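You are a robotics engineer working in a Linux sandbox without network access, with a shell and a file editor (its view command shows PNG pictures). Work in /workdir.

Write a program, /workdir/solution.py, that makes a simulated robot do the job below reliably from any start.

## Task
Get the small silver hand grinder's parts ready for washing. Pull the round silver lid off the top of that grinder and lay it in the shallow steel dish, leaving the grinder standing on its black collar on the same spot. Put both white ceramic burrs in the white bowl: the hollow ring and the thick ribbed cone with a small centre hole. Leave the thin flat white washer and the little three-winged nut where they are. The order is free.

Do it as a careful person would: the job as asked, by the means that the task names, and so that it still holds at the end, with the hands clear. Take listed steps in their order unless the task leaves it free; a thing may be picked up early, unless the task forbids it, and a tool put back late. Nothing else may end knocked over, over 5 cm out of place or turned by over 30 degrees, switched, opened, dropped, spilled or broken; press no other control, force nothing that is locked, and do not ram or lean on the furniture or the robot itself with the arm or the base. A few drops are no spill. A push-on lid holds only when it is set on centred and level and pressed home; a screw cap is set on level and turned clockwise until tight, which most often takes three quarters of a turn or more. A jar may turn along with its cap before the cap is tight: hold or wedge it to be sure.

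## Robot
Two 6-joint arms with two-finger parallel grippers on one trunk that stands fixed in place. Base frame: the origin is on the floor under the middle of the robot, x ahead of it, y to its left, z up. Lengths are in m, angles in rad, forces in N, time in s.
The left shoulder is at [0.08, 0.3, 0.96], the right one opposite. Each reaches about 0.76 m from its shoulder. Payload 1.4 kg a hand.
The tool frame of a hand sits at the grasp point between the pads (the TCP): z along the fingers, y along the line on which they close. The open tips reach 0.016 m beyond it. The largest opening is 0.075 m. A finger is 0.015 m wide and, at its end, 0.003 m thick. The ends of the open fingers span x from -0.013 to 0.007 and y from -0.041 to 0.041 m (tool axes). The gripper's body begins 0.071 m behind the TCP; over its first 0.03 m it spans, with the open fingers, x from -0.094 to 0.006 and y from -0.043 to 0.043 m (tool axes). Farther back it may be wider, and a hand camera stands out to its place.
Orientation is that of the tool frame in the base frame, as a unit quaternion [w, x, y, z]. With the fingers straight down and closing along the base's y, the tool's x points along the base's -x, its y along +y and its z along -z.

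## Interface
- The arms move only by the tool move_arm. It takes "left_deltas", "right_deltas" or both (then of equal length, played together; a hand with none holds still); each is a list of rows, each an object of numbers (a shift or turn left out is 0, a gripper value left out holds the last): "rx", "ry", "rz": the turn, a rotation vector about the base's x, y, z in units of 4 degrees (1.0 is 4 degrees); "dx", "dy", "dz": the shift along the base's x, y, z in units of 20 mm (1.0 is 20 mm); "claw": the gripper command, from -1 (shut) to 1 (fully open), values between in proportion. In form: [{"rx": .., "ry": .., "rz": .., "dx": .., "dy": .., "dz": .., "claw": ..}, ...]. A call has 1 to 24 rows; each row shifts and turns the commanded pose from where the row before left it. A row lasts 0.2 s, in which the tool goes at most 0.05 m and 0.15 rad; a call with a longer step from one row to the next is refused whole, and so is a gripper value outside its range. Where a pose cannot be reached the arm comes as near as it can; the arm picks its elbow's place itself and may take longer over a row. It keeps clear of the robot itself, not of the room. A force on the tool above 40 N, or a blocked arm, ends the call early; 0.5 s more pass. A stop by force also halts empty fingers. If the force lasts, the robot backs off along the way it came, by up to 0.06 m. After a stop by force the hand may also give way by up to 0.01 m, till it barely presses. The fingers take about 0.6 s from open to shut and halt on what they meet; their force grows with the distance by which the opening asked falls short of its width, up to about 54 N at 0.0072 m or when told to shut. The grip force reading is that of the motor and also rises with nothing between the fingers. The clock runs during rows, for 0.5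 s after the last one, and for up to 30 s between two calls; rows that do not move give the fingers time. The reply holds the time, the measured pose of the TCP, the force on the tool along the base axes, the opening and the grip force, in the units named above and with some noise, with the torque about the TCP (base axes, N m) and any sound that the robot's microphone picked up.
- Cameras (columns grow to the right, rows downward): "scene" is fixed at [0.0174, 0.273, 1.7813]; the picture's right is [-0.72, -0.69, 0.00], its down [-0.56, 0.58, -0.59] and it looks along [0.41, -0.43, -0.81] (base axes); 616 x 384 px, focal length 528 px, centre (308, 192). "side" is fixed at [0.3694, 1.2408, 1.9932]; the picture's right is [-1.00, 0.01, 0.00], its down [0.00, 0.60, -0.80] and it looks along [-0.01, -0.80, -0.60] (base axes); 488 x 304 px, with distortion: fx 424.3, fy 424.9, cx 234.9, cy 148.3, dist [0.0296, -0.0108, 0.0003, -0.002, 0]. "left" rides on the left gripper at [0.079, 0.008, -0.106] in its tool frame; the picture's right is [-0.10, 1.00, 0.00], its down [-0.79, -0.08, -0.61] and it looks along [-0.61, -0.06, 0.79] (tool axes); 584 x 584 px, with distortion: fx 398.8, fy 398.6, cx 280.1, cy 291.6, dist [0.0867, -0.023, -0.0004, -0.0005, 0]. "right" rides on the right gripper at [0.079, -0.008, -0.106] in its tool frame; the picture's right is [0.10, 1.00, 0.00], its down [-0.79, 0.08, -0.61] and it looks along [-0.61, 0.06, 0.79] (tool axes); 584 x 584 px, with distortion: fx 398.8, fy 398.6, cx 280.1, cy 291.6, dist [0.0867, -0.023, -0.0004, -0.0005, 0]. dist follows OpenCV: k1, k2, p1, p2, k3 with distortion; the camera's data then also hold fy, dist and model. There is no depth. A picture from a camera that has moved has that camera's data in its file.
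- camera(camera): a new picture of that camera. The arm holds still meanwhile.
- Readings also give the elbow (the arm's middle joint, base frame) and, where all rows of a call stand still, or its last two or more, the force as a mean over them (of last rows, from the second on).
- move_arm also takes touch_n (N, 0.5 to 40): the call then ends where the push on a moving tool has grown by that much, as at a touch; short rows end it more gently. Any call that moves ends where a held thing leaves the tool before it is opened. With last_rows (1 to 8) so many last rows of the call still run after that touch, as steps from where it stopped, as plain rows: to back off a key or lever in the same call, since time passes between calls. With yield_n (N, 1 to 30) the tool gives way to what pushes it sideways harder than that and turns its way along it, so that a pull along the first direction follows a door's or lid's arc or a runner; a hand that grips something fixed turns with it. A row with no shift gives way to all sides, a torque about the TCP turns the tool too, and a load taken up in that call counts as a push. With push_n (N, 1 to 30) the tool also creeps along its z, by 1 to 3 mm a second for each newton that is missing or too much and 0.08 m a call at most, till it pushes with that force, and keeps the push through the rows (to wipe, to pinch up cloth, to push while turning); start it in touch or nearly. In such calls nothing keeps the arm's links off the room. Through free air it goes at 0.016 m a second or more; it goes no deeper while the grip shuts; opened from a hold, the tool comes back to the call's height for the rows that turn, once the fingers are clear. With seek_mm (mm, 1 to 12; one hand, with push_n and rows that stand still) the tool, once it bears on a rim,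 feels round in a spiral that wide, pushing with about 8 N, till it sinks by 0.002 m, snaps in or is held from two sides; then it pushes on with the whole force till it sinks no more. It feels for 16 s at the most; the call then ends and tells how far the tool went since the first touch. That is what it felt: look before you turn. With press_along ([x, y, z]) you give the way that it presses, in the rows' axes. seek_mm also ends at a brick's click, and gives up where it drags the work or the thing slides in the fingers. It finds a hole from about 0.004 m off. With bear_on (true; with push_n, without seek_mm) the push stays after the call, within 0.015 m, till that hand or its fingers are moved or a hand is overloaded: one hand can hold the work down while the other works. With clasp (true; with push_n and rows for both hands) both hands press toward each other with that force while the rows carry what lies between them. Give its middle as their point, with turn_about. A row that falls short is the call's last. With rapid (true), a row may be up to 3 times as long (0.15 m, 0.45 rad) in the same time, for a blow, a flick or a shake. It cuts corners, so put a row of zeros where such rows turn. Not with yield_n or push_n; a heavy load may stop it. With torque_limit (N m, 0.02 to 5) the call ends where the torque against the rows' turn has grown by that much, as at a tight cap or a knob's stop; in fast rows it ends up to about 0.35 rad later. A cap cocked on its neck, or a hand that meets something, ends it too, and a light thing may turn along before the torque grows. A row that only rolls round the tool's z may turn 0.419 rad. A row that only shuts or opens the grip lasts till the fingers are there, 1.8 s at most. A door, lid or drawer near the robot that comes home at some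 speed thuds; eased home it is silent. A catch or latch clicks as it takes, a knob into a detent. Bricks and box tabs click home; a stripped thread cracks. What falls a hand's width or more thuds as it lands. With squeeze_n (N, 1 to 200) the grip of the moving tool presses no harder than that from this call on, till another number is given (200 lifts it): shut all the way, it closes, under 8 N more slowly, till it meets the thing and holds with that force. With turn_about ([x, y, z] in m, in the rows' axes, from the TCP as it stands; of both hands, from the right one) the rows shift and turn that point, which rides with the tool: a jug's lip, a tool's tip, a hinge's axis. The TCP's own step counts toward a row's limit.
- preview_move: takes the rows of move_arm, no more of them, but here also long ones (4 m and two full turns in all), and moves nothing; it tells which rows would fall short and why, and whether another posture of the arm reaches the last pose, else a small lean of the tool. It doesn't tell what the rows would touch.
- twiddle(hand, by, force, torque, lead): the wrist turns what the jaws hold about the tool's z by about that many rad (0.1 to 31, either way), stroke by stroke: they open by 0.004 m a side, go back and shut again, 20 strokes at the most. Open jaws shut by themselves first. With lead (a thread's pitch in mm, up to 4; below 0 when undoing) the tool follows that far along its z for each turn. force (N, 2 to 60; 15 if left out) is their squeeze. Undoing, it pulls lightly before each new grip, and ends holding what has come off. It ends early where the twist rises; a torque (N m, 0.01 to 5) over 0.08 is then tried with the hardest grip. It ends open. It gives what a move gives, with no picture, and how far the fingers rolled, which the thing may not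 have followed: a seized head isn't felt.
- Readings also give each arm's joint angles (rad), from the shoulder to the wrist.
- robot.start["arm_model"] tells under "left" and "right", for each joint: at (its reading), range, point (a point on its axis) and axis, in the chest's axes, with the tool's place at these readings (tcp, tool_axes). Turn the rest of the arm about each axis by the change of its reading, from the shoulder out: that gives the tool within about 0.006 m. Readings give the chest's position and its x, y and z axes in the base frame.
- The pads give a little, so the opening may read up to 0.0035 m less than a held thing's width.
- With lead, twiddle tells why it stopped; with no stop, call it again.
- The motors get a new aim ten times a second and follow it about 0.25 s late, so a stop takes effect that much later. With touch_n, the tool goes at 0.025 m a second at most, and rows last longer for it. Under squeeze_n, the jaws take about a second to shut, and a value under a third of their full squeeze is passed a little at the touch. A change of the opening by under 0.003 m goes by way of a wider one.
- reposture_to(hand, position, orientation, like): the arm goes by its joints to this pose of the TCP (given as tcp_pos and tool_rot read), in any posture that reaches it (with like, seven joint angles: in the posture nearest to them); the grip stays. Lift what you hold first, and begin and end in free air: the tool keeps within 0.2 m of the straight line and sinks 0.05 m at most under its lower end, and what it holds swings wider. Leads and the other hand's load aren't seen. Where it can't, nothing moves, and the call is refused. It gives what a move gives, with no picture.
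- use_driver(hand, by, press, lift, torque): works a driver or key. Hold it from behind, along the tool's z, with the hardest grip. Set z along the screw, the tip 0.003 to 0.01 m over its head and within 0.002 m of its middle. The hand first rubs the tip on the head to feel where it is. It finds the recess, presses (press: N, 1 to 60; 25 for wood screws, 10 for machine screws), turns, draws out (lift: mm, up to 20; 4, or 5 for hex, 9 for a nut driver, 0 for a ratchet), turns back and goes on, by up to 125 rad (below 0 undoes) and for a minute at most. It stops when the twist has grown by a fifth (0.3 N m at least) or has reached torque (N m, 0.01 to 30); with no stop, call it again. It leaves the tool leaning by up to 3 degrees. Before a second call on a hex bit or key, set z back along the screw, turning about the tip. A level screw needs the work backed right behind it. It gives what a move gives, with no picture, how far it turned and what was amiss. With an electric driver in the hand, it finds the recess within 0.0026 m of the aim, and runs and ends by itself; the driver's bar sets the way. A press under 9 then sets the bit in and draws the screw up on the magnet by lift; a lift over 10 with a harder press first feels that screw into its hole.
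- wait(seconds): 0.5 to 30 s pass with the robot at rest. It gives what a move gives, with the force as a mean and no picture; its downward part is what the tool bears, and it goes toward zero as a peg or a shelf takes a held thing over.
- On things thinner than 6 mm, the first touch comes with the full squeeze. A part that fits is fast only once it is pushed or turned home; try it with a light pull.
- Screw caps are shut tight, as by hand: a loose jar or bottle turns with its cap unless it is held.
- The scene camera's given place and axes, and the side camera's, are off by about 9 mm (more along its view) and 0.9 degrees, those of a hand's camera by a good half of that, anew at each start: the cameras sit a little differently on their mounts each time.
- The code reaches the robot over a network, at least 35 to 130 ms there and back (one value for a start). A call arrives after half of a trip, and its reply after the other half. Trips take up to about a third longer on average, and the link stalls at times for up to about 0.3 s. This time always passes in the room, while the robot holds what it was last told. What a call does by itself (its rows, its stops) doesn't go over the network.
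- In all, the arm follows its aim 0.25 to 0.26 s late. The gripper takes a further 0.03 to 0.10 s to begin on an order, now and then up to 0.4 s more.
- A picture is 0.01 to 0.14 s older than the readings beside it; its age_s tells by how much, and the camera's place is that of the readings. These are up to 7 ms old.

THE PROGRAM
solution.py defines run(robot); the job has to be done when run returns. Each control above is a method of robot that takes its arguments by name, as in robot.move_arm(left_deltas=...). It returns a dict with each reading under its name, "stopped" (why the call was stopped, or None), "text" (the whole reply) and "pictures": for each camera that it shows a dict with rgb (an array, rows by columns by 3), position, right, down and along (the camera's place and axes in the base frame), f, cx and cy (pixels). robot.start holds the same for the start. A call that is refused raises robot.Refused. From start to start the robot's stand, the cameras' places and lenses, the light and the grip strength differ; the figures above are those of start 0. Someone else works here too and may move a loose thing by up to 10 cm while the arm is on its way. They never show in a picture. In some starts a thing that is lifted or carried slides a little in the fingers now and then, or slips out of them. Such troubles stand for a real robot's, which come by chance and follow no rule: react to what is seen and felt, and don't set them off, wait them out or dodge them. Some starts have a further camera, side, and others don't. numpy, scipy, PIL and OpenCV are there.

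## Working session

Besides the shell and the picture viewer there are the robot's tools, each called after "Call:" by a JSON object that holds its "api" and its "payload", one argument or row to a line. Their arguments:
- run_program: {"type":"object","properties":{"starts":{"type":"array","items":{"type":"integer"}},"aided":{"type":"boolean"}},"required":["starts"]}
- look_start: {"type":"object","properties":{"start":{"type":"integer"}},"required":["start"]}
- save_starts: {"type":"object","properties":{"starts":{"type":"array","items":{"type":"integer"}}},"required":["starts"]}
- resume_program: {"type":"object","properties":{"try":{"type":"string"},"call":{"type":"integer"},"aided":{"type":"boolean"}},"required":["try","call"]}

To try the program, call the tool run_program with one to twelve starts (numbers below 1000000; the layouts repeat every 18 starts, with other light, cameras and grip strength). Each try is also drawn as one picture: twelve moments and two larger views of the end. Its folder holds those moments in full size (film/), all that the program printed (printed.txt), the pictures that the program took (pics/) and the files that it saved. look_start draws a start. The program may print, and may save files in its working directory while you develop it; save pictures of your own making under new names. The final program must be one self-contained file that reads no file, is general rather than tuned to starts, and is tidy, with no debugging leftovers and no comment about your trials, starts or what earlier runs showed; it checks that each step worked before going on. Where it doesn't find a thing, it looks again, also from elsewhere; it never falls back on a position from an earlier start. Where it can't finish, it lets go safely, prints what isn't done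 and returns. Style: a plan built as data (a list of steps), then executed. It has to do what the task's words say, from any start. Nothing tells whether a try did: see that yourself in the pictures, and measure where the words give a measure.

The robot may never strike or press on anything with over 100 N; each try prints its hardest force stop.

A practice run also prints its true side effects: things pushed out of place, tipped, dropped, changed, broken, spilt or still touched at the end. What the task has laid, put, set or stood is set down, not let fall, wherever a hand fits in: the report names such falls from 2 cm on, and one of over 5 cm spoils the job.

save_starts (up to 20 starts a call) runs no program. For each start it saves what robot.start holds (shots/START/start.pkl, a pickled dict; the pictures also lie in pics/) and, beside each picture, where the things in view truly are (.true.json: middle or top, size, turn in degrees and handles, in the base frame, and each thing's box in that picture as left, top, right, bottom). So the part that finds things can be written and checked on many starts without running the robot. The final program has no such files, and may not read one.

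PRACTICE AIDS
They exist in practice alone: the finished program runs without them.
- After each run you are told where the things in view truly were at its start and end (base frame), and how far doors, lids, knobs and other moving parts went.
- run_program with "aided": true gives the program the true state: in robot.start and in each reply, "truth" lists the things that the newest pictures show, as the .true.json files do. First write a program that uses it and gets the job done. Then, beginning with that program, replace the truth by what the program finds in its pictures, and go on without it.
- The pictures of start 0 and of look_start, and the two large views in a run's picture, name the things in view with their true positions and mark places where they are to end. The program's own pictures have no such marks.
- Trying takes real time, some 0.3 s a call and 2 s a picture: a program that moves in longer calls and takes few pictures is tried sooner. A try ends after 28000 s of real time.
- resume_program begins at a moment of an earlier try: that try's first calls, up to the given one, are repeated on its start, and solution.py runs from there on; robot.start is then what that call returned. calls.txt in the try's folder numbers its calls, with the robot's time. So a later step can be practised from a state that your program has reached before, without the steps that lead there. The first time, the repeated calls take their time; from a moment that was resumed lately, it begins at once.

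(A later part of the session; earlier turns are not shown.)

```bash
cd /workdir/dev; cat p4_job.py logger.py build.py
```

```text
from p3_arm import *  #DEV


def cloud(*parts):
    """Points all over convex parts, each given by its corners in mm."""
    points = np.vstack([np.linspace(a, b, int(np.linalg.norm(np.subtract(a, b)) / 2) + 2)
                        for part in parts for a, b in combinations(part, 2)])
    corners = np.vstack(parts)
    return np.vstack([corners, points[np.unique(np.rint(points / 6), axis=0, return_index=True)[1]]]) * MM


# Cuts through a finger: x of its back edge, z there and at its straight edge, and its thickness.
CUTS = ((-7, 12, 16, 3), (-29, -14, -14, 8), (-45, -32, -32, 16), (-88, -54, -54, 23))
FINGER_CLOUD = cloud(*[[(x, y, z) for back, z_back, z_edge, thick in pair for x, z in ((back, z_back), (7, z_edge)) for y in (0, thick)]
                       for pair in zip(CUTS, CUTS[1:])])
TIP = np.array([7, 0, 16]) * MM


def palm_cloud(lens):
    housing = np.array(list(product((-11, 11), (-11, 11), (-24, 0)))) @ turn([0, -37.5 * DEG, 0]).T
    return cloud(list(product((-94, 6), (-43, 43), (-66, -88))), list(product((-72, -16), (-26, 26), (-88, -200))),
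                 [(0, 0, -118), lens / MM + [0, 0, -12]], housing + lens / MM)


# How a thing is taken: the point of the pads on its axis, the height of the tips over its foot, its width and the squeeze.
Grip = namedtuple('Grip', 'pad tips width squeeze')
GRIPS = {'ring': Grip(np.array([1, 0, 7]) * MM, 3 * MM, 38 * MM, 20),
         'cone': Grip(np.array([1, 0, 7]) * MM, 3 * MM, 28 * MM, 20),
         'lid': Grip(np.array([2, 0, 10]) * MM, 4 * MM, 47 * MM, 25),
         'grinder': Grip(np.array([1, 0, 11]) * MM, 45 * MM, 46.5 * MM, 40)}
SEAM = 98.7 * MM
LID_GRIP = Grip(np.array([4, 0, 13]) * MM, SEAM - MM, 47 * MM, 30)
HOLD_PITCH = 65 * DEG       # steeper, the holding fingers stand in the way of the pulling ones
HOVER, CLEAR, NEAR = 0.07, 0.045, 0.025   # counted back along the fingers: the first look, the straight stretch, the last look


def gripping(grip, foot, yaw, pitch):
    axes = leaning(*np.broadcast_arrays(yaw, pitch))
    return pose_of(foot - (axes @ grip.pad) * [1, 1, 0] + UP * (grip.tips - (axes @ TIP)[..., 2:]), axes)


def grid(*ranges):
    return [axis.ravel() for axis in np.meshgrid(*ranges)]


def narrowed(room, measure):
    """Rooms cut down to a further measure, which is taken only where there is some room left."""
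    room, good = room.copy(), np.flatnonzero(room > 0)
    for some in np.array_split(good, len(good) // 300 + 1) if len(good) else ():
        room[some] = np.minimum(room[some], measure(some))
    return room


def heading(way):
    return np.arctan2(way[..., 1], way[..., 0])


class Trouble(Exception):
    """A step did not work."""


class Job:
    """What the robot knows and does."""

    def __init__(self, robot):
        self.robot = robot
        self.left, self.right = self.arms = [Arm(robot, name) for name in ('left', 'right')]
        self.world = World([arm.eye for arm in self.arms])
        self.palms = {arm: palm_cloud(arm.eye.told[0]) for arm in self.arms}
        self.looked = {arm: arm.read for arm in self.arms}
        self.loads, self.inside, self.wood = {}, {}, []

    # Seeing

    def picture(self, arm):
        return View(self.robot.camera(camera=arm.name)['pictures'][arm.name])

    def look(self, arm, *wanted):
        view, world = self.picture(arm), self.world
        for part in both_fingers(FINGER, arm.opening) + [GRIPPER] + ([self.load_cloud(arm)] if arm in self.loads else []):
            view.hide(arm.eye.from_tool(part))
        way, swing = np.linalg.norm(difference(self.looked[arm], arm.read).reshape(2, 3), axis=1)
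        self.looked[arm], across = arm.read, arm.read[:3, 1]
        world.loosen(arm.name, np.diag(np.repeat([MM + 0.02 * way + 0.005 * swing, 0.3 * DEG + 0.04 * way + 0.035 * swing], 3)))
        world.loosen(arm.name, np.r_[cross(across, arm.read[:3, :3] @ [0.044, 0, 0.24]), across][None] * 0.7 * DEG)
        seen = world.study(arm.eye, view, wanted, [name for name, _ in self.loads.values()] + list(self.inside))
        for each in self.arms:
            each.error = world[each.name]
        self.view = view
        LOG.looked(self, arm, view, seen)  #DEV
        return seen

    def find(self, arm, name):
        if name not in self.look(arm, name):
            raise Trouble(f'the {name} is not to be seen')

    # Planning

    def load_cloud(self, arm):
        name, pose = self.loads[arm]
        return placed(self.world.shapes[name].solid(np.array([MM, 0, 0]), UP) - [MM, 0, 0], pose)

    def hand_cloud(self, arm, opening):
        return np.vstack(both_fingers(FINGER_CLOUD, opening) + [self.palms[arm]])

    def room(self, arm, poses, opening, ignore=()):
        """For each pose, the least distance from the hand and its load to the table, the things and the other hand."""
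        world, other = self.world, self.arms[arm is self.left]
        points = self.hand_cloud(arm, opening)
        bonus = np.zeros(len(points))
        if arm in self.loads:
            load = self.load_cloud(arm)
            points, bonus = np.vstack([points, load]), np.r_[bonus, np.full(len(load), 4 * MM)]
        points = placed(points, poses)
        room = 0.7 * (placed(self.palms[arm], poses)[..., 2].min(1) - TABLE)
        held = {name: (each.pose @ pose)[:3, 3] for each, (name, pose) in self.loads.items()}
        for name in world.known - set(ignore) - set(self.loads.get(arm, ())[:1]):
            foot = held.get(name, world[name])
            if name in self.inside:
                foot = world[self.inside[name]] + UP * world.shapes[self.inside[name]].wall
            room = np.minimum(room, (world.shapes[name].distance(points - foot) + bonus).min(1))
        if other.name not in ignore:
            tree = cKDTree(placed(self.hand_cloud(other, other.opening), other.pose))
            room = np.minimum(room, tree.query(points, distance_upper_bound=0.03)[0].min(1))
        return room

    @staticmethod
    def cheapest(costs, judge, enough):
        """The option with the best worth less cost, and its worth. judge() gives the worths of some options."""
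        best, merit, worth = None, -np.inf, -np.inf
        for some in np.array_split(np.argsort(costs), len(costs) // 120 + 1):
            if not len(some) or enough - costs[some[0]] <= merit:
                break
            worths = np.minimum(judge(some), enough)
            merits = np.where(worths > 2 * MM, worths - costs[some], -np.inf)
            if merits.max() > merit:
                best, merit, worth = some[merits.argmax()], merits.max(), worths[merits.argmax()]
        return best, merit

    def way_in(self, arm, poses, opening, ignore=()):
        """The room and the arm's slack on the last stretch to each pose, whichever is less."""
        room = np.full(len(poses), np.inf)
        for back in (0, CLEAR, 0.015, 0.03):
            room = narrowed(room, lambda some: arm.slack(backed(poses[some], back)) + 0.05 * back)
            room = narrowed(room, lambda some: self.room(arm, backed(poses[some], back), opening, ignore) + 0.05 * back)
        return room

    def choose_grip(self, arm, name):
        grip, foot = GRIPS[name], self.world[name]
        swing, pitch = grid(np.arange(-84, 85, 6) * DEG, np.arange(10, 56, 3) * DEG)
        poses = gripping(grip, foot, heading(arm.outward(foot)) + swing, pitch)
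        costs = 0.004 * np.abs(swing) + 0.012 * np.abs(pitch - 22 * DEG)
        best, merit = self.cheapest(costs, lambda some: self.way_in(arm, poses[some], grip.width + 0.02, [name]), 0.02)
        return (None if best is None else poses[best]), merit

    def choose_release(self, arm, vessel):
        foot, axis = self.world[vessel], self.loads[arm][1][:3, 2]
        swing, pitch, ahead, rise = grid(np.arange(-45, 46, 15) * DEG, np.arange(10, 61, 4) * DEG,
                                         np.arange(0, 13, 4) * MM, np.arange(0, 31, 3) * MM)
        yaw = heading(arm.outward(foot)) + swing
        axes = leaning(yaw, pitch)
        load = self.load_cloud(arm) @ np.swapaxes(axes, 1, 2)
        place = foot - load.mean(1) * [1, 1, 0] + np.c_[ahead * np.cos(yaw), ahead * np.sin(yaw), rise - load[..., 2].min(1)]
        poses = pose_of(place + UP * (self.world.shapes[vessel].wall + 2 * MM), axes)
        costs = 0.002 * np.abs(swing) + 0.006 * np.arccos(np.clip(axes[:, 2] @ axis, -1, 1)) + 0.1 * ahead + 0.25 * rise
        best, merit = self.cheapest(costs, lambda some: self.way_in(arm, poses[some], arm.opening + 0.008), 0.006)
        return (None if best is None else poses[best]), merit

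    # Moving

    @staticmethod
    def within_reach(arm, pose):
        poses = shifted(pose, np.outer(np.arange(0, -0.25, -0.005), arm.outward(pose[:3, 3])))
        return poses[np.minimum(arm.slack(poses), 0.008).argmax()]

    def go(self, arm, *poses, stride=0.03):
        done = arm.move(*poses, stride=stride)
        LOG.moved(arm)  #DEV
        if not done:
            raise Trouble(f'the {arm.name} arm was stopped: {arm.stopped or "out of reach"}')

    def travel(self, arm, goal):
        """Goes to a pose, over the things if they are in the way."""
        start, options = arm.pose, []
        for rise in np.arange(0, 0.2, 0.02):
            top = min(start[2, 3], goal[2, 3]) + rise
            corners = [self.within_reach(arm, shifted(pose, UP * (top - pose[2, 3]))) for pose in (start, goal) if top > pose[2, 3]]
            way = track([start, *corners, goal], 0.012)
            room, count = self.room(arm, way, arm.opening), np.arange(len(way))
            wanted = np.minimum(np.minimum(room[0] + 0.003 * count, room[-1] + 0.003 * count[::-1]), 0.02)
            lack = np.max(wanted - room) if arm.slack(way[1:]).min() > 0 else np.inf
            options.append((max(lack, 2 * MM), rise, room[1:].min(), corners))
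            if lack <= 2 * MM:
                break
        lack, rise, least, corners = min(options)
        print('   travel', arm.name, round(lack, 3), rise, round(least, 3))  #DEV
        if lack > 0.012 or least <= 0:
            raise Trouble(f'there is no free way for the {arm.name} arm')
        self.go(arm, *corners, goal, stride=0.02 if arm in self.loads else 0.03)

    def settle(self, arm, goal, slack):
        """Creeps to a goal, through the play that friction leaves. slack: along the hand, across it and upward."""
        for tries in range(9):
            miss = difference(arm.pose, goal)
            off = np.abs(miss[:3] @ turn(UP * heading(goal[:3, 2]))) / slack
            if off.max() < 1 or tries == 8:
                print('  settle', tries, np.round(miss[:3] @ turn(UP * heading(goal[:3, 2])) * -1e3, 1))  #DEV
                return off.max() < 2
            arm.nudge(miss * min(0.8, 0.004 / np.linalg.norm(miss[:3])))

    def approach(self, arm, name, choose, opening, slack):
        """Brings the hand to a pose at a thing, looking on the way and choosing anew if the thing has moved."""
        for _ in range(4):
            goal, spot = choose(), self.world[name].copy()
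            if goal is None:
                raise Trouble(f'the {arm.name} hand cannot get at the {name}')
            print('  goal', name, np.round(goal[:3, 3], 3), 'yaw', round(heading(goal[:3, 2]) / DEG), 'pitch', round(np.arccos(-goal[2, 2]) / DEG))  #DEV
            self.travel(arm, self.within_reach(arm, backed(goal, HOVER)))
            if opening:
                arm.claw(opening)
            for back in (NEAR, 0):
                self.find(arm, name)
                shift = self.world[name] - spot
                if np.linalg.norm(shift) > 0.012:
                    break
                there = backed(shifted(goal, shift), back)
                self.go(arm, *([backed(there, CLEAR - NEAR)] if back else []), there, stride=0.008 if back else 0.004)
                if not self.settle(arm, there, np.maximum(slack, 0.15 * back)):
                    break
            else:
                return there
            self.withdraw(arm, goal)
        raise Trouble(f'the {arm.name} hand does not come to rest at the {name}')

    def withdraw(self, arm, goal):
        """Backs out along the fingers, as far as the hand still has to go to be clear of a goal."""
        pose = arm.pose
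        gone = (goal[:3, 3] - pose[:3, 3]) @ goal[:3, 2]
        if gone < CLEAR:
            self.go(arm, backed(pose, CLEAR - gone), self.within_reach(arm, backed(pose, HOVER - gone)), stride=0.01)

    def rest(self, arm):
        side = 1 if arm is self.left else -1
        return pose_of([0.36, 0.23 * side, 1.12], leaning(-30 * DEG * side, 28 * DEG))

    def grasp(self, arm, name, grip, foot):
        arm.claw(0, squeeze_n=grip.squeeze)
        print('  grasp', name, arm.opening)  #DEV
        if not grip.width - 0.006 < arm.opening < grip.width + 0.002:
            raise Trouble(f'the {name} is not between the fingers')
        pose = np.linalg.inv(arm.pose) @ pose_of(foot, np.eye(3))
        self.loads[arm] = name, shifted(pose, [0, -pose[1, 3], 0])

    def release(self, arm, gap):
        name, pose = self.loads.pop(arm)
        self.world.put(name, (arm.pose @ pose)[:3, 3], (0.004, 0.004, 0.002))
        arm.claw(arm.opening + gap)

    # Steps

    def survey(self):
        for arm in self.arms:
            self.go(arm, pose_of(np.r_[arm.pose[:2, 3], 1.05], leaning(0, 10 * DEG)), self.rest(arm))
            views, openings = [], []
            for opening in (0.038, WIDEST):
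                arm.claw(opening)
                views.append(self.picture(arm))
                openings.append(arm.opening)
            arm.eye.calibrate(views, openings)
            self.look(arm, *set(SHAPES) - {'lid'})
            self.wood.append(self.world.wood(arm.eye, self.view))

    def pick(self, name):
        arm = max(self.arms, key=lambda arm: self.choose_grip(arm, name)[1])
        grip = GRIPS[name]
        goal = self.approach(arm, name, lambda: self.choose_grip(arm, name)[0], grip.width + 0.02, np.array([2, 3, 1.5]) * MM)
        self.picture(arm)  #DEV
        self.grasp(arm, name, grip, self.world[name])
        self.go(arm, shifted(arm.pose, UP * 0.012), stride=0.008)
        self.withdraw(arm, goal)
        return arm

    def lay(self, arm, vessel):
        name = self.loads[arm][0]
        goal = self.approach(arm, vessel, lambda: self.choose_release(arm, vessel)[0], None, np.array([2.5, 2.5, 2.5]) * MM)
        self.picture(arm)  #DEV
        self.release(arm, 0.008)
        self.inside[name] = vessel
        self.withdraw(arm, goal)
        self.look(arm, vessel)

    def put_away(self, name, vessel):
        self.lay(self.pick(name), vessel)

    def inland(self, spots):
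        """How far spots lie inside the part of the table that has been seen."""
        edges = ConvexHull(np.vstack(self.wood)).equations
        return -(spots[:, :2] @ edges[:, :2].T + edges[:, 2]).max(1)

    def plan_pull(self):
        """Where to stand the grinder so that both hands can get at it from opposite sides, and the way there."""
        left, right, grip, home = self.left, self.right, GRIPS['grinder'], self.world['grinder']
        steps = np.stack(grid(np.arange(-20, 5), np.arange(-12, 13), np.arange(-22, 5)), 1)
        spots, yaws = home + steps * [0.01, 0.01, 0], steps[:, 2] * 5 * DEG
        holds, at_home = gripping(grip, spots, yaws, HOLD_PITCH), ~steps[:, :2].any(1)
        self.loads[left] = 'grinder', np.linalg.inv(holds[0]) @ pose_of(spots[0], np.eye(3))
        room = np.where(at_home, np.inf, self.inland(spots) - 0.025)
        room = narrowed(room, lambda some: left.slack(holds[some]))
        room = narrowed(room, lambda some: self.room(left, holds[some], grip.width, ['right']))
        del self.loads[left]

        def toll(room):
            return np.where(room > 3 * MM, (0.015 / np.clip(room, 3 * MM, 0.025)) ** 2, np.inf)

        first = np.flatnonzero(at_home)
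        a, b = cKDTree(steps).query_pairs(1.8, output_type='ndarray').T
        prices = np.r_[np.linalg.norm(steps[a] - steps[b], axis=1) * toll(np.minimum(room[a], room[b])),
                       10 * toll(self.way_in(left, holds[first], WIDEST, ['grinder', 'right']))]
        a, b, source = np.r_[a, first], np.r_[b, np.full(len(first), len(steps))], len(steps)
        costs, before = dijkstra(coo_matrix((prices, (a, b)), (source + 1,) * 2), False, source, True)
        last, apart, pitch = grid(np.flatnonzero(costs[:-1] < np.inf), np.array([180, 175, 170]) * DEG, np.array([45, 55]) * DEG)
        pulls = gripping(LID_GRIP, spots[last], yaws[last] + apart, pitch)
        slack = np.where(yaws[last] < -60 * DEG, np.inf, 0)
        for tried in (backed(pulls, CLEAR), shifted(pulls, UP * 0.025)):
            slack = narrowed(slack, lambda some: right.slack(tried[some]))
        costs = costs[last] + 10 * toll(room[last]) + 20 * toll(slack) + 50 * (np.pi - apart) + 10 * pitch
        if not np.isfinite(costs).any():
            return None
        best = costs.argmin()
        way = [last[best]]
        while before[way[0]] != source:
            way.insert(0, before[way[0]])
        self.way, self.pull = holds[way], (yaws[last[best]] + apart[best], pitch[best])
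        print('  pull plan', round(costs[best]), np.round(spots[way[-1]], 3), 'yaws', yaws[way[0]] / DEG, yaws[way[-1]] / DEG, np.array(self.pull) / DEG, 'slack', round(slack[best], 3), 'room', np.round(room[way] * 1e3).astype(int).tolist())  #DEV
        return self.way[0]

    def hold_grinder(self):
        arm, grip = self.left, GRIPS['grinder']
        goal = self.approach(arm, 'grinder', self.plan_pull, WIDEST, np.array([1.5, 1.5, 2.5]) * MM)
        self.look(arm, 'grinder')
        self.home = self.world['grinder'].copy()
        self.grasp(arm, 'grinder', grip, self.home)
        self.picture(arm)  #DEV
        self.way = shifted(self.way, goal[:3, 3] - self.way[0][:3, 3])
        self.start_error = arm.error.copy()
        self.carry(self.way)

    def carry(self, way):
        """Takes the grinder along a way, just clear of the table, and stands it down."""
        arm = self.left
        for part in [way[:1], *np.array_split(way[1:], len(way) // 5 + 1)]:
            self.go(arm, *shifted(part, UP * 0.008), stride=0.008)
            self.settle(arm, shifted(part[-1], UP * 0.008), np.array([5, 5, 2.5]) * MM)
            self.look(arm)
        self.go(arm, shifted(way[-1], UP * -0.002), stride=0.003)
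        self.look(arm)

    def pull_lid(self):
        holder, arm = self.left, self.right
        load = self.loads.pop(holder)
        self.world.put('grinder', np.r_[(holder.pose @ load[1])[:2, 3], TABLE], (0.005, 0.005, MM))
        for _ in range(3):
            holder.nudge(np.r_[UP * -0.003, 0, 0, 0])
            print('  press', holder.pose[:3, 3], holder.force)  #DEV
        goal = self.approach(arm, 'grinder', lambda: gripping(LID_GRIP, self.world['grinder'], *self.pull), LID_GRIP.width + 0.014,
                             np.array([1.5, 2, 1]) * MM)
        self.look(arm, 'grinder')
        self.picture(holder)  #DEV
        self.robot.camera(camera='scene')  #DEV
        self.grasp(arm, 'lid', LID_GRIP, self.world['grinder'] + UP * 0.093)
        self.world.known.add('lid')
        self.world.shapes['grinder'] = OPEN_GRINDER
        self.loads[holder] = load
        start, start_h = arm.pose, holder.pose
        for up in range(12):
            arm.nudge(np.r_[UP * 0.004, 0, 0, 0])
            holder.note(LOG.log[-1][2])  #DEV
            print('  pull', up, difference(start, arm.pose)[:3] * 1e3, difference(start_h, holder.pose)[:3] * 1e3, arm.force, holder.force, arm.opening, LOG.truth().get('lid', {}).get('centre'))  #DEV
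            self.picture(arm)  #DEV
            if arm.pose[2, 3] - start[2, 3] > 0.02:
                break
        self.picture(holder)  #DEV
        self.withdraw(arm, goal)

    def lay_lid(self):
        self.lay(self.right, 'dish')
        self.park(self.right)

    def return_grinder(self):
        arm = self.left
        self.carry(self.way[::-1])
        self.release(arm, 0.03)
        self.withdraw(arm, arm.pose)
        self.look(arm, 'grinder')
        self.park(arm)

    def park(self, arm):
        self.travel(arm, self.rest(arm))
        arm.claw(WIDEST)
        self.look(arm)


PLAN = [('find the things', Job.survey),
        ('put the ring burr in the bowl', Job.put_away, 'ring', 'bowl'),
        ('put the cone burr in the bowl', Job.put_away, 'cone', 'bowl'),
        ('hold the grinder', Job.hold_grinder),
        ('pull the lid off', Job.pull_lid),
        ('lay the lid in the dish', Job.lay_lid),
        ('stand the grinder on its spot', Job.return_grinder)]


def run(robot):
    job = Job(robot)
    for words, step, *names in PLAN:
        print('STEP', words)  #DEV
        step(job, *names)


import pickle, time, traceback
np.set_printoptions(precision=4, suppress=True, linewidth=220)
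TRUE_NAMES = {'ring burr': 'ring', 'cone burr': 'cone', 'cupping bowl': 'bowl', 'parts dish': 'dish', 'small coffee grinder': 'grinder',
              'catch cup': 'cup', 'click washer': 'washer', 'small grinder lid': 'lid'}


class Logged:
    def __init__(self, robot):
        self.robot, self.start, self.Refused, self.log = robot, robot.start, robot.Refused, [('start', {}, robot.start)]
        self.notes, self.t0, self.file = [], time.process_time(), open('trace.txt', 'w')

    def __getattr__(self, name):
        def call(**kw):
            reply = getattr(self.robot, name)(**kw)
            self.log.append((name, kw, reply))
            return reply
        return call

    def truth(self):
        return {v: t for t in self.log[-1][2].get('truth', []) for k, v in TRUE_NAMES.items() if t['name'].endswith(k)}

    def say(self, *a, **k):
        _print(f'{len(self.log) - 1:3d}', *a, file=self.file, flush=True)

    def looked(self, job, arm, view, seen):
        T, W = self.truth(), job.world
        def err(n):
            return ' (%.0f %.0f)' % tuple((W[n][:2] - T[n]['centre'][:2]) * 1e3) if n in T else ''
        self.say('look', arm.name[0], ' '.join('%.1f' % v for v in W[arm.name] * np.repeat([1e3, 1 / DEG], 3)), '|',
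                 ' '.join(f"{n[:4]} {f.note[0]:.2f}/{f.note[1]:.0f}{'*' if f.note[2] else ''}{err(n)}" for n, f in seen.items()), 't%.0f' % (time.process_time() - self.t0))
        self.notes.append(dict(i=len(self.log) - 1, arm=arm.name, error=W[arm.name].copy(), mount=arm.eye.mount, told=arm.eye.told, opening=arm.opening,
                               loads={a.name: l for a, l in job.loads.items()}, inside=dict(job.inside), things={n: W[n].copy() for n in W.known},
                               fits={n: (f.foot, f.axis, f.cov, f.note) for n, f in seen.items()}))

    def moved(self, arm):
        self.say('   move', arm.name[0], ' '.join('%.1f' % v for v in arm.last), 'F', arm.force, 'w', arm.opening)


_run, _print = run, print


def run(robot):
    global LOG, print
    robot = LOG = Logged(robot)
    print = LOG.say
    try:
        _run(robot)
    except Exception:
        print(traceback.format_exc())
        _print(traceback.format_exc()[-300:])
    finally:
        pickle.dump(robot.log, open('log.pkl', 'wb'))
        pickle.dump(robot.notes, open('notes.pkl', 'wb'))
import sys,re
final='--final' in sys.argv
parts=[a for a in sys.argv[1:] if not a.startswith('--')]
out=[]
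for p in parts:
    for line in open('/workdir/dev/'+p+'.py').read().split('\n'):
        if re.match(r'from p\d_\w+ import',line): continue
        if final and line.rstrip().endswith('#DEV'): continue
        out.append(line)
s=re.sub(r'\n{4,}','\n\n\n','\n'.join(out)).rstrip()+'\n'
open('/workdir/solution.py','w').write(s)
compile(s,'solution.py','exec')
print(len(s.split('\n')),'lines')
```

```bash
cd /workdir/dev; cat x6.py tests.py t13.py show.py t5.py; ls /workdir/runs; ls /workdir/runs/010_start4; cat /workdir/runs/010_start4/trace.txt | cut -c1-220 | sed -n 1,200p | tail -120
```

```text
from p4_job import *
def run(robot):
    d='/workdir/runs/010_start4/';log=pickle.load(open(d+'log.pkl','rb'));notes={n['i']:n for n in pickle.load(open(d+'notes.pkl','rb'))}
    now=robot.start;robot.start=log[0][2];J=Job(robot);a=J.left;n=notes[66]
    a.eye.told,a.eye.mount,a.error=n['told'],n['mount'],n['error']
    a.note(robot.wait(seconds=0.5));a.aim=a.read
    ref=Sighting(View(log[66][2]['pictures']['left']),HELD_GRINDER,*n['fits']['grinder'][:2])
    place,axes=a.eye.pose(ref.view,a.error);home,up=place+axes@ref.foot,axes@ref.axis
    F=turn(UP*-15*DEG);last=ref
    def measure():
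        nonlocal last
        v=J.picture(a);last=Sighting(v,HELD_GRINDER,last.foot,last.axis);last.match(ref)
        place,axes=a.eye.pose(v,a.error);T=LOG.truth().get('grinder',{})
        return place+axes@last.foot,axes@last.axis,T
    def show(tag,foot,axis,T): print(tag,'foot',np.round((foot-home)@F*1e3,1),'tilt',np.round(((axis-up)@F)[:2]/DEG,2),'true',T.get('tilt'),T.get('centre'),'score %.2f'%last.score(),a.force)
    for tx,ty,gap in TESTS:
        foot,axis,T=measure();want=unit(up+F@[tx*DEG,ty*DEG,0]);R=turn(cross(axis,want))
        goal=pose_of(home+UP*gap*MM+R@(a.pose[:3,3]-foot),R@a.pose[:3,:3])
        a.move(shifted(goal,UP*0.003),stride=0.003)
        for k in range(14):
            miss=difference(a.pose,goal);fm=miss[:3]+cross(miss[3:],foot-a.pose[:3,3])
            if abs(fm[2])<0.001 and np.linalg.norm(miss[3:5])<0.3*DEG and np.linalg.norm(fm)<0.004:
                a.note(robot.wait(seconds=1));miss=difference(a.pose,goal)
                if abs(miss[2])<0.0015 and np.linalg.norm(miss[3:5])<0.4*DEG: break
            a.nudge(miss*0.7)
        foot,axis,T=measure();show(f'want {tx} {ty} {gap} tries {k}',foot,axis,T)
        for sq in (8,3,1):
            a.claw(0,squeeze_n=sq);a.note(robot.wait(seconds=1));foot,axis,T=measure();show(f'   sq {sq} {a.opening} {LOG.log[-2][2]["left_gripper_force"]} {np.round(a.pose[:3,3]*1e3,1)}',foot,axis,T)
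        a.claw(0.052);a.note(robot.wait(seconds=1.5));foot,axis,T=measure();show(f'   after {np.round(a.pose[:3,3]*1e3,1)}',foot,axis,T)
        if T.get('tilt',90)>10: return
        a.claw(0,squeeze_n=40);a.move(shifted(a.pose,UP*0.005),stride=0.003)
TESTS=[(0,0,3),(0,0,5),(0.5,0,3),(-0.5,0,3),(0,0.5,3),(1,0,3),(-1,0,3),(0,1,3),(1.5,0,3),(-1.5,0,3),(0,-1.5,3),(-2,0,3),(0,2,3),(2,0,3),(-2.5,0,3),(0,2.5,3)]
import pickle,numpy as np,sys
from scipy.spatial.transform import Rotation as R
np.set_printoptions(precision=2,suppress=True,linewidth=200)
log=pickle.load(open(f'/workdir/runs/{sys.argv[1]}/log.pkl','rb'));h=sys.argv[2];q0=None
for i in range(int(sys.argv[3]),int(sys.argv[4])+1):
    r=log[i][2];T={t['name']:t for t in r.get('truth',[])}
    if log[i][0]!='camera':
        q=np.array(r[h+'_joint angles'])[[0,1,3,4,5,6]];q0=q if q0 is None else q0
        rows=log[i][1].get(h+'_deltas',[])
        cmd=np.array([[x.get(k,0) for k in('dx','dy','dz')] for x in rows]).reshape(-1,3).sum(0)*20
        print(i,'t',r['time_s'],'cmd',cmd,'pos',np.array(r[h+'_tcp_pos'])*1e3,'dq',((q-q0)*1e3).round(),r[h+'_gripper_width'],r[h+'_gripper_force'],r[h+'_wrist_force'],r['stopped'] or '')
    else:
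        p=list(r['pictures'].values())[0]
        print(i,'   cam',np.array(p['position'])*1e3,[(v['centre'],v['tilt'],v['yaw']) for k,v in T.items() if k.endswith('coffee grinder') ][:1], [v['centre'] for k,v in T.items() if k.endswith('grinder lid')])
import sys,pickle
from p4_job import *
from sheet import sheet
def load(run):
    d=f'/workdir/runs/{run}/';return pickle.load(open(d+'log.pkl','rb')),{n['i']:n for n in pickle.load(open(d+'notes.pkl','rb'))}
def pic(log,notes,i,k=1):
    name,p=list(log[i][2]['pictures'].items())[0];v=View(p);im=cv2.resize(v.rgb[...,::-1],None,fx=k,fy=k).copy()
    for n,(foot,axis,cov,note) in notes.get(i,{'fits':{}})['fits'].items():
        P,T,sh=SHAPES[n].outline(foot,axis)
        for u in v.pixels(P)[sh]: cv2.circle(im,tuple(np.round((u+.5)*k-.5).astype(int)),2,(0,255,0),-1)
    if im.shape[0]==im.shape[1]: im=np.ascontiguousarray(im[::-1,::-1])
    cv2.putText(im,f'{i} {name}',(5,22),0,0.8,(0,255,255),2)
    return im
if __name__=='__main__':
    cols,w=int(sys.argv[1]),int(sys.argv[2]);ims=[]
    for a in sys.argv[3:]:
        if 'start' in a: log,notes=load(a)
        else: ims.append(pic(log,notes,int(a)))
    sheet(ims,'z.png',cols,w,rot=False)
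import pickle,time,sys
from p4_job import *
np.set_printoptions(precision=3,suppress=True,linewidth=220)
st=pickle.load(open('/workdir/shots/1/start.pkl','rb'))
class R: start=st
def desc(g): return None if g is None else (np.round(g[:3,3],3),round(heading(g[:3,2])/DEG),round(np.arccos(-g[2,2])/DEG))
for ox in (0,-0.05,-0.1):
    J=Job(R)
    for a in J.arms: a.read=J.rest(a)
    for n,p in dict(bowl=(.53,.03),dish=(.56,-.19),cup=(.515,-.296),grinder=(.63,-.07),ring=(.6,.13),cone=(.64,.05),washer=(.775,.008)).items():
        J.world.put(n,(p[0]+ox,p[1],TABLE),(MM,)*3);J.world.known.add(n)
    J.wood=[np.array([(.412+ox,-.3),(.412+ox,.3),(.9,-.3),(.9,.3)])]
    for n in('ring','cone'):
        t=time.time();g,m=J.choose_grip(J.left,n);print(ox,n,desc(g),round(m,4),desc(J.choose_grip(J.right,n)[0]),round(time.time()-t,1))
        J.loads[J.left]=n,np.linalg.inv(g)@pose_of(J.world[n],np.eye(3));J.left.opening=GRIPS[n].width-0.001
        t=time.time();g,m=J.choose_release(J.left,'bowl');print('   rel',desc(g),round(m,4),(g@J.loads[J.left][1])[:3,3],round(time.time()-t,1))
        del J.loads[J.left];J.inside[n]='bowl'
    t=time.time();J.plan_pull();print(round(time.time()-t,1))
    g=gripping(LID_GRIP,np.zeros(3),*J.pull);J.loads[J.right]='lid',np.linalg.inv(g)@pose_of(UP*0.093,np.eye(3));J.right.opening=0.046
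    t=time.time();g,m=J.choose_release(J.right,'dish');print('   rel',desc(g),round(m,4),(g@J.loads[J.right][1])[:3,3],round(time.time()-t,1))
002_start9
003_start0
003_start1
003_start10
003_start11
003_start13
003_start2
003_start3
003_start4
003_start5
003_start6
003_start7
003_start8
004_start0
004_start1
005_start0
005_start1
005_start2
006_start2
006_start4
007_start4
008_start0
008_start1
008_start2
009_start0
009_start3
010_start2
010_start4
011_start4
012_start4
calls.txt
film
film.png
log.pkl
notes.pkl
pics
printed.txt
solution.py
trace.txt
 29    move l 0.7 -0.7 3.7 -0.3 -0.5 0.2 F [-6.6  3.8 -1.8] w 0.037
 30   settle 1 [1.9 0.3 0.1]
 33    move l 0.8 0.1 -0.2 0.1 0.1 0.2 F [-6.6  3.2 -3.5] w 0.0451
 34 look l -1.4 -4.4 2.0 -0.0 -2.2 -1.5 | cone 0.86/1 (-1 3) grin 0.73/0 (-0 3) dish 0.70/1 (1 2) bowl 0.50/0 (-2 2) t22
 34 STEP put the cone burr in the bowl
 34   goal cone [0.636 0.057 0.919] yaw -53 pitch 49
 34    travel left 0.002 0.04 0.027
 35    move l -1.4 0.6 -5.7 0.3 0.7 0.3 F [ 6.8 -2.5  1.6] w 0.0451
 37 look l -1.8 -2.6 5.8 1.1 -3.0 -1.7 | cone 0.93/1 (-1 2) wash 0.73/1 (-4 5) bowl 0.54/1 (-2 2) t23
 38    move l -0.7 -0.2 8.0 -0.0 -0.6 -0.5 F [-7.2  3.2 -0.8] w 0.0481
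 41   settle 3 [1.3 0.6 0.3]
 42 look l -1.7 -0.7 6.0 1.3 -2.8 -2.0 | cone 0.92/1 (-2 1) wash 0.78/1 (-5 3) bowl 0.35/3 (-2 1) t25
 43    move l 0.9 1.0 2.9 -0.1 -0.6 0.1 F [-10.9   3.5  -2. ] w 0.0481
 44   settle 1 [0.2 1.4 0.9]
 46   grasp cone 0.0266
 47    move l -2.3 -1.4 -3.7 0.4 0.7 0.0 F [-14.5   4.9  -3.3] w 0.0266
 48    move l -2.1 -0.6 -4.3 0.0 0.6 0.3 F [ 8.2 -2.2  1.1] w 0.0266
 48   goal bowl [0.527 0.032 0.94 ] yaw -30 pitch 30
 48    travel left 0.002 0.04 0.026
 49    move l 1.8 0.1 4.4 -0.2 -0.7 -0.6 F [ 7.9 -3.4  2.8] w 0.0266
 50 look l 0.6 -3.9 2.6 0.1 -2.0 -1.9 | dish 0.79/1 (-2 1) wash 0.75/2 (-4 1) bowl 0.59/1 (-1 0) t28
 51    move l -2.2 2.0 -1.4 0.3 0.8 0.4 F [-5.   3.4 -2.3] w 0.0266
 51   settle 0 [-2.9  0.7 -1.4]
 52 look l -0.5 -2.1 3.0 0.1 -2.1 -2.3 | bowl 0.76/0 (-2 1) dish 0.54/10 (-1 1) t29
 53    move l 4.2 -2.5 7.4 -0.7 -1.6 -0.1 F [-1.5  0.9  0. ] w 0.0266
 55   settle 2 [ 1.9 -0.2  1.6]
 58    move l -0.1 0.9 -2.3 0.1 0.3 0.0 F [ 6.2 -3.6  3.1] w 0.0348
 59 look l -0.5 -2.9 2.8 0.1 -2.1 -2.1 | dish 0.67/0 (-2 0) bowl 0.63/0 (-1 1) grin 0.48/1 (-2 1) t30
 59 STEP hold the grinder
 59   pull plan 110 [ 0.458 -0.069  0.9  ] yaws -14.999999999999998 -95.0 [85. 55.] slack 0.029 room [10, 10, 10, 10, 10, 10, 10, 10, 10, 10, 10, 10, 10, 10, 10, 10, 10, 10]
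 59   goal grinder [ 0.619 -0.067  0.958] yaw -15 pitch 65
 59    travel left 0.002 0.0 0.018
 60    move l -2.2 0.6 0.6 -0.1 0.1 -0.1 F [0.  0.5 2.4] w 0.0348
 62 look l -2.1 -0.6 7.2 1.1 -2.1 -1.7 | grin 0.83/1 (-1 1) bowl 0.47/2 (-2 1) dish 0.36/4 (-1 1) t37
 63    move l 1.4 -2.1 1.1 -0.3 -0.3 -0.1 F [-8.6  5.3 -3. ] w 0.0747
 63   settle 0 [ 1.9 -1.7  1.1]
 64 look l -3.9 -1.3 7.4 1.1 -1.8 -1.0 | grin 0.90/1 (-1 3) wash 0.86/1 (-4 4) t38
 65    move l 0.1 -0.6 1.1 -0.3 0.1 0.5 F [-8.7  6.7 -2. ] w 0.0747
 65   settle 0 [ 0.3 -0.5  1.1]
 66 look l -3.8 -1.1 7.5 1.1 -1.7 -0.9 | grin 0.89/0 (-2 3) wash 0.85/1 (-4 3) t39
 67   grasp grinder 0.0462
 69    move l -0.6 0.5 -5.2 0.4 0.4 0.1 F [ 1.9 -2.3 -1.6] w 0.0462
 74   settle 5 [-0.3 -0.3 -0.4]
 75 look l -4.4 -0.5 6.7 1.2 -1.4 -0.8 | wash 0.86/1 (-4 4) t40
 76    move l -2.0 2.4 -6.5 0.4 0.6 0.1 F [ 1.1 -1.4 -1.5] w 0.0462
 79   settle 3 [-0.3  0.4  0.2]
 80 look l -4.7 -3.4 6.8 1.2 -2.0 -0.9 | dish 0.66/1 (-1 1) t40
 81    move l -1.0 2.4 -5.5 0.4 0.9 0.5 F [ 2.4 -1.8 -1.8] w 0.0462
 83   settle 2 [-1.7 -0.3 -2.3]
 84 look l -4.2 -6.4 8.0 0.9 -2.7 -1.3 | cup 0.73/1 (-2 1) dish 0.34/1 (-2 1) t41
 85    move l 1.8 -0.4 3.2 -0.3 -0.3 0.8 F [ 0.5 -1.3 -2. ] w 0.0462
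 89   settle 4 [-0.1 -0.1  1.2]
 90 look l -4.2 -6.4 8.0 0.9 -2.7 -1.3 |  t42
 91    move l 2.7 0.2 7.9 -0.2 -1.2 0.5 F [-8.4  2.9 -2.3] w 0.0462
 94   settle 3 [0.  1.  2.5]
 95 look l -6.1 -8.3 10.5 -0.2 -2.7 -2.3 | cup 0.41/1 (-2 1) t43
 96    move l 0.4 -3.5 7.6 -1.4 -0.4 -1.0 F [2.  0.2 2.8] w 0.0462
 97 look l -6.3 -8.2 10.4 -0.4 -2.8 -2.4 | cup 0.46/0 (-2 1) t44
 97 STEP pull the lid off
 98   press [ 0.4593 -0.0621  0.9631] [1.9 0.2 3.6]
 99   press [ 0.4601 -0.0625  0.9629] [0.4 0.8 3.5]
100   press [ 0.4602 -0.0633  0.9627] [1.3 0.8 4.4]
100   goal grinder [ 0.458 -0.08   1.013] yaw 85 pitch 55
100    travel right 0.002 0.0 0.055
101    move r -0.5 0.3 0.2 -0.2 0.2 0.0 F [-5.3  1.4 -2.5] w 0.0751
103 look r -2.6 -0.1 -4.4 1.9 3.0 -1.4 | grin 0.77/2 (-4 -2) bowl 0.55/4 (-3 0) t45
104    move r -3.2 -1.1 -4.8 0.3 0.8 0.1 F [6.4 0.3 2.3] w 0.0611
105   settle 1 [-1.4  2.8 -2.8]
106 look r -1.6 -3.7 -3.7 2.4 3.7 -0.9 | grin 0.81/2 (-4 -3) bowl 0.49/5 (-3 2) t47
107    move r -0.2 0.7 2.6 -0.0 -0.3 0.2 F [3.6 0.  2.7] w 0.0611
110   settle 3 [-0.3  0.4 -0.4]
111 look r -2.4 -3.1 -3.4 2.1 3.6 -1.1 | grin 0.81/1 (-4 -3) bowl 0.52/3 (-2 1) t48
114   grasp lid 0.044
115   pull 0 [-0.5 -1.1  0.4] [-0.3 -0.1  0. ] [-4.8 -1.1 -3. ] [1.4 0.3 3.5] 0.044 [0.461, -0.066, 1.0]
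117   pull 1 [-1.1 -1.7  0.9] [-0.5 -0.3 -0.2] [-5.5 -0.7 -2.8] [1.3 0.4 3.2] 0.044 [0.461, -0.067, 1.0]
119   pull 2 [-1.3 -2.2  1.5] [-0.3 -0.7  0. ] [-4.1 -0.9 -4.3] [ 1.2 -0.2  3.8] 0.044 [0.46, -0.067, 1.0]
121   HALT right stopped in row 3 (right hand): the held thing left the tool; the commanded pose is now the measured one []
121   pull 3 [ 0.5 -2.4 10.1] [ 0.4 -0.4  0.3] [-1.7 -1.   0.3] [-0.7  0.5 -0.1] 0.0185 [0.461, -0.065, 1.0]
123   pull 4 [ 0.4 -2.3 12.5] [ 0.4 -0.4  0.2] [-3.3 -0.5 -3. ] [ 0.4 -0.4  0.3] 0.0 [0.461, -0.065, 1.0]
125   pull 5 [ 0.4 -2.1 19.4] [ 0.4 -0.5  0.2] [-5.3 -0.5 -3.2] [-0.2  0.2 -0.5] 0.0 [0.461, -0.065, 1.0]
127   pull 6 [-0.2 -2.1 22.5] [ 0.4 -0.4  0.2] [-4.6 -0.5 -2.4] [-0.3  0.9 -0.7] 0.0 [0.461, -0.065, 1.0]
130    move r 0.2 0.0 -0.4 0.1 0.1 -0.1 F [-5.1  0.2 -3.9] w 0.0
130 STEP lay the lid in the dish
130   goal dish [ 0.549 -0.191  0.925] yaw 13 pitch 54
130    travel right 0.002 0.0 0.026
131    move r -1.4 0.1 -2.6 -0.4 0.4 0.6 F [ 0.  -0.3  0.9] w 0.0
132 look r -1.0 -0.8 -3.0 1.0 1.2 -0.3 | dish 0.89/1 (-2 1) wash 0.83/2 (-5 2) cup 0.42/1 (-2 1) bowl 0.36/0 (-3 1) t50
133    move r 0.8 0.6 1.9 0.3 -0.4 -0.5 F [-3.7 -0.5 -0.9] w 0.0
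133   settle 0 [0.9 0.4 1.9]
134 look r -1.4 1.2 -3.3 1.0 0.9 -0.3 | dish 0.81/1 (-3 1) wash 0.71/6 (-4 1) t51
135    move r 0.4 0.0 0.9 0.1 -0.2 0.0 F [-4.4  0.   1. ] w 0.0
135   settle 0 [ 0.4 -0.1  0.9]
138    move r 0.1 -1.0 -0.8 -0.1 -0.1 -0.1 F [2.8 1.6 0.6] w 0.0081
139 look r -1.9 0.7 -3.2 1.1 1.4 -0.5 | dish 0.85/0 (-3 1) wash 0.74/1 (-4 0) cup 0.51/1 (-3 1) t52
139    travel right 0.002 0.0 0.04
140    move r 0.9 0.7 -1.6 0.0 0.0 0.1 F [-3.1 -1.3 -3.2] w 0.0081
142 look r -1.2 0.2 -2.4 0.8 1.2 -1.3 | dish 0.84/0 (-3 1) cup 0.69/0 (-3 1) wash 0.67/1 (-4 0) t53
142 STEP stand the grinder on its spot
143    move l -1.2 2.0 -1.5 0.4 0.8 0.1 F [-8.8  2.6 -3.5] w 0.0462
143   settle 0 [-1.9 -1.3 -1.5]
144 look l -8.8 -8.8 9.6 -0.4 -2.8 -3.0 | cup 0.36/4 (-3 1) t54
145    move l -3.2 -0.3 -3.4 1.5 -0.2 -0.2 F [ 4.3 -2.5  0.1] w 0.0462
146   settle 1 [ 0.5 -0.4 -0.7]
147 look l -10.9 -11.1 7.7 0.2 -3.6 -3.6 | cup 0.44/2 (-3 1) t55
148    move l -0.1 -0.8 1.5 0.4 -0.3 -0.6 F [-4.2  3.6 -2.2] w 0.0462
148   settle 0 [ 0.5 -0.6  1.5]
149 look l -3.0 -6.1 7.9 1.0 -3.2 -1.4 | dish 0.70/7 (-3 1) cup 0.56/4 (-3 1) t56
150    move l -0.3 -0.4 -0.5 1.0 -0.2 -0.2 F [-4.5  4.9 -1.9] w 0.0462
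150   settle 0 [-0.1 -0.5 -0.5]
151 look l -2.5 -4.3 7.6 1.3 -2.8 -1.4 | dish 0.49/1 (-3 1) t57
152    move l -0.2 -1.4 0.2 0.5 0.0 0.2 F [-6.8  4.6 -2.5] w 0.0462
152   settle 0 [ 0.1 -1.5  0.2]
153 look l -2.8 -3.8 6.6 1.1 -1.6 -1.5 | wash 0.84/1 (-4 -0) t58
154    move l 3.0 -1.1 3.2 -0.7 -0.5 0.1 F [ 4.7 -5.1 -0.2] w 0.0462
155 look l -2.4 -3.5 7.3 1.1 -1.3 -1.5 | wash 0.85/0 (-4 -0) t59
157    move l 1.0 -1.2 3.0 -0.5 -0.5 -0.3 F [ 4.7 -2.4  0.1] w 0.0751
158 look l -2.8 -1.0 6.8 1.1 -1.3 -2.1 | bowl 0.42/1 (-2 1) t60
158    travel left 0.002 0.0 0.026
159    move l 0.4 0.9 7.5 -1.4 -0.7 -0.7 F [-2.6 -1.6 -4.1] w 0.0751
161 look l 1.3 1.5 7.8 0.4 -2.4 -2.5 | cup 0.80/1 (-3 1) bowl 0.69/2 (-2 1) wash 0.59/3 t62
```

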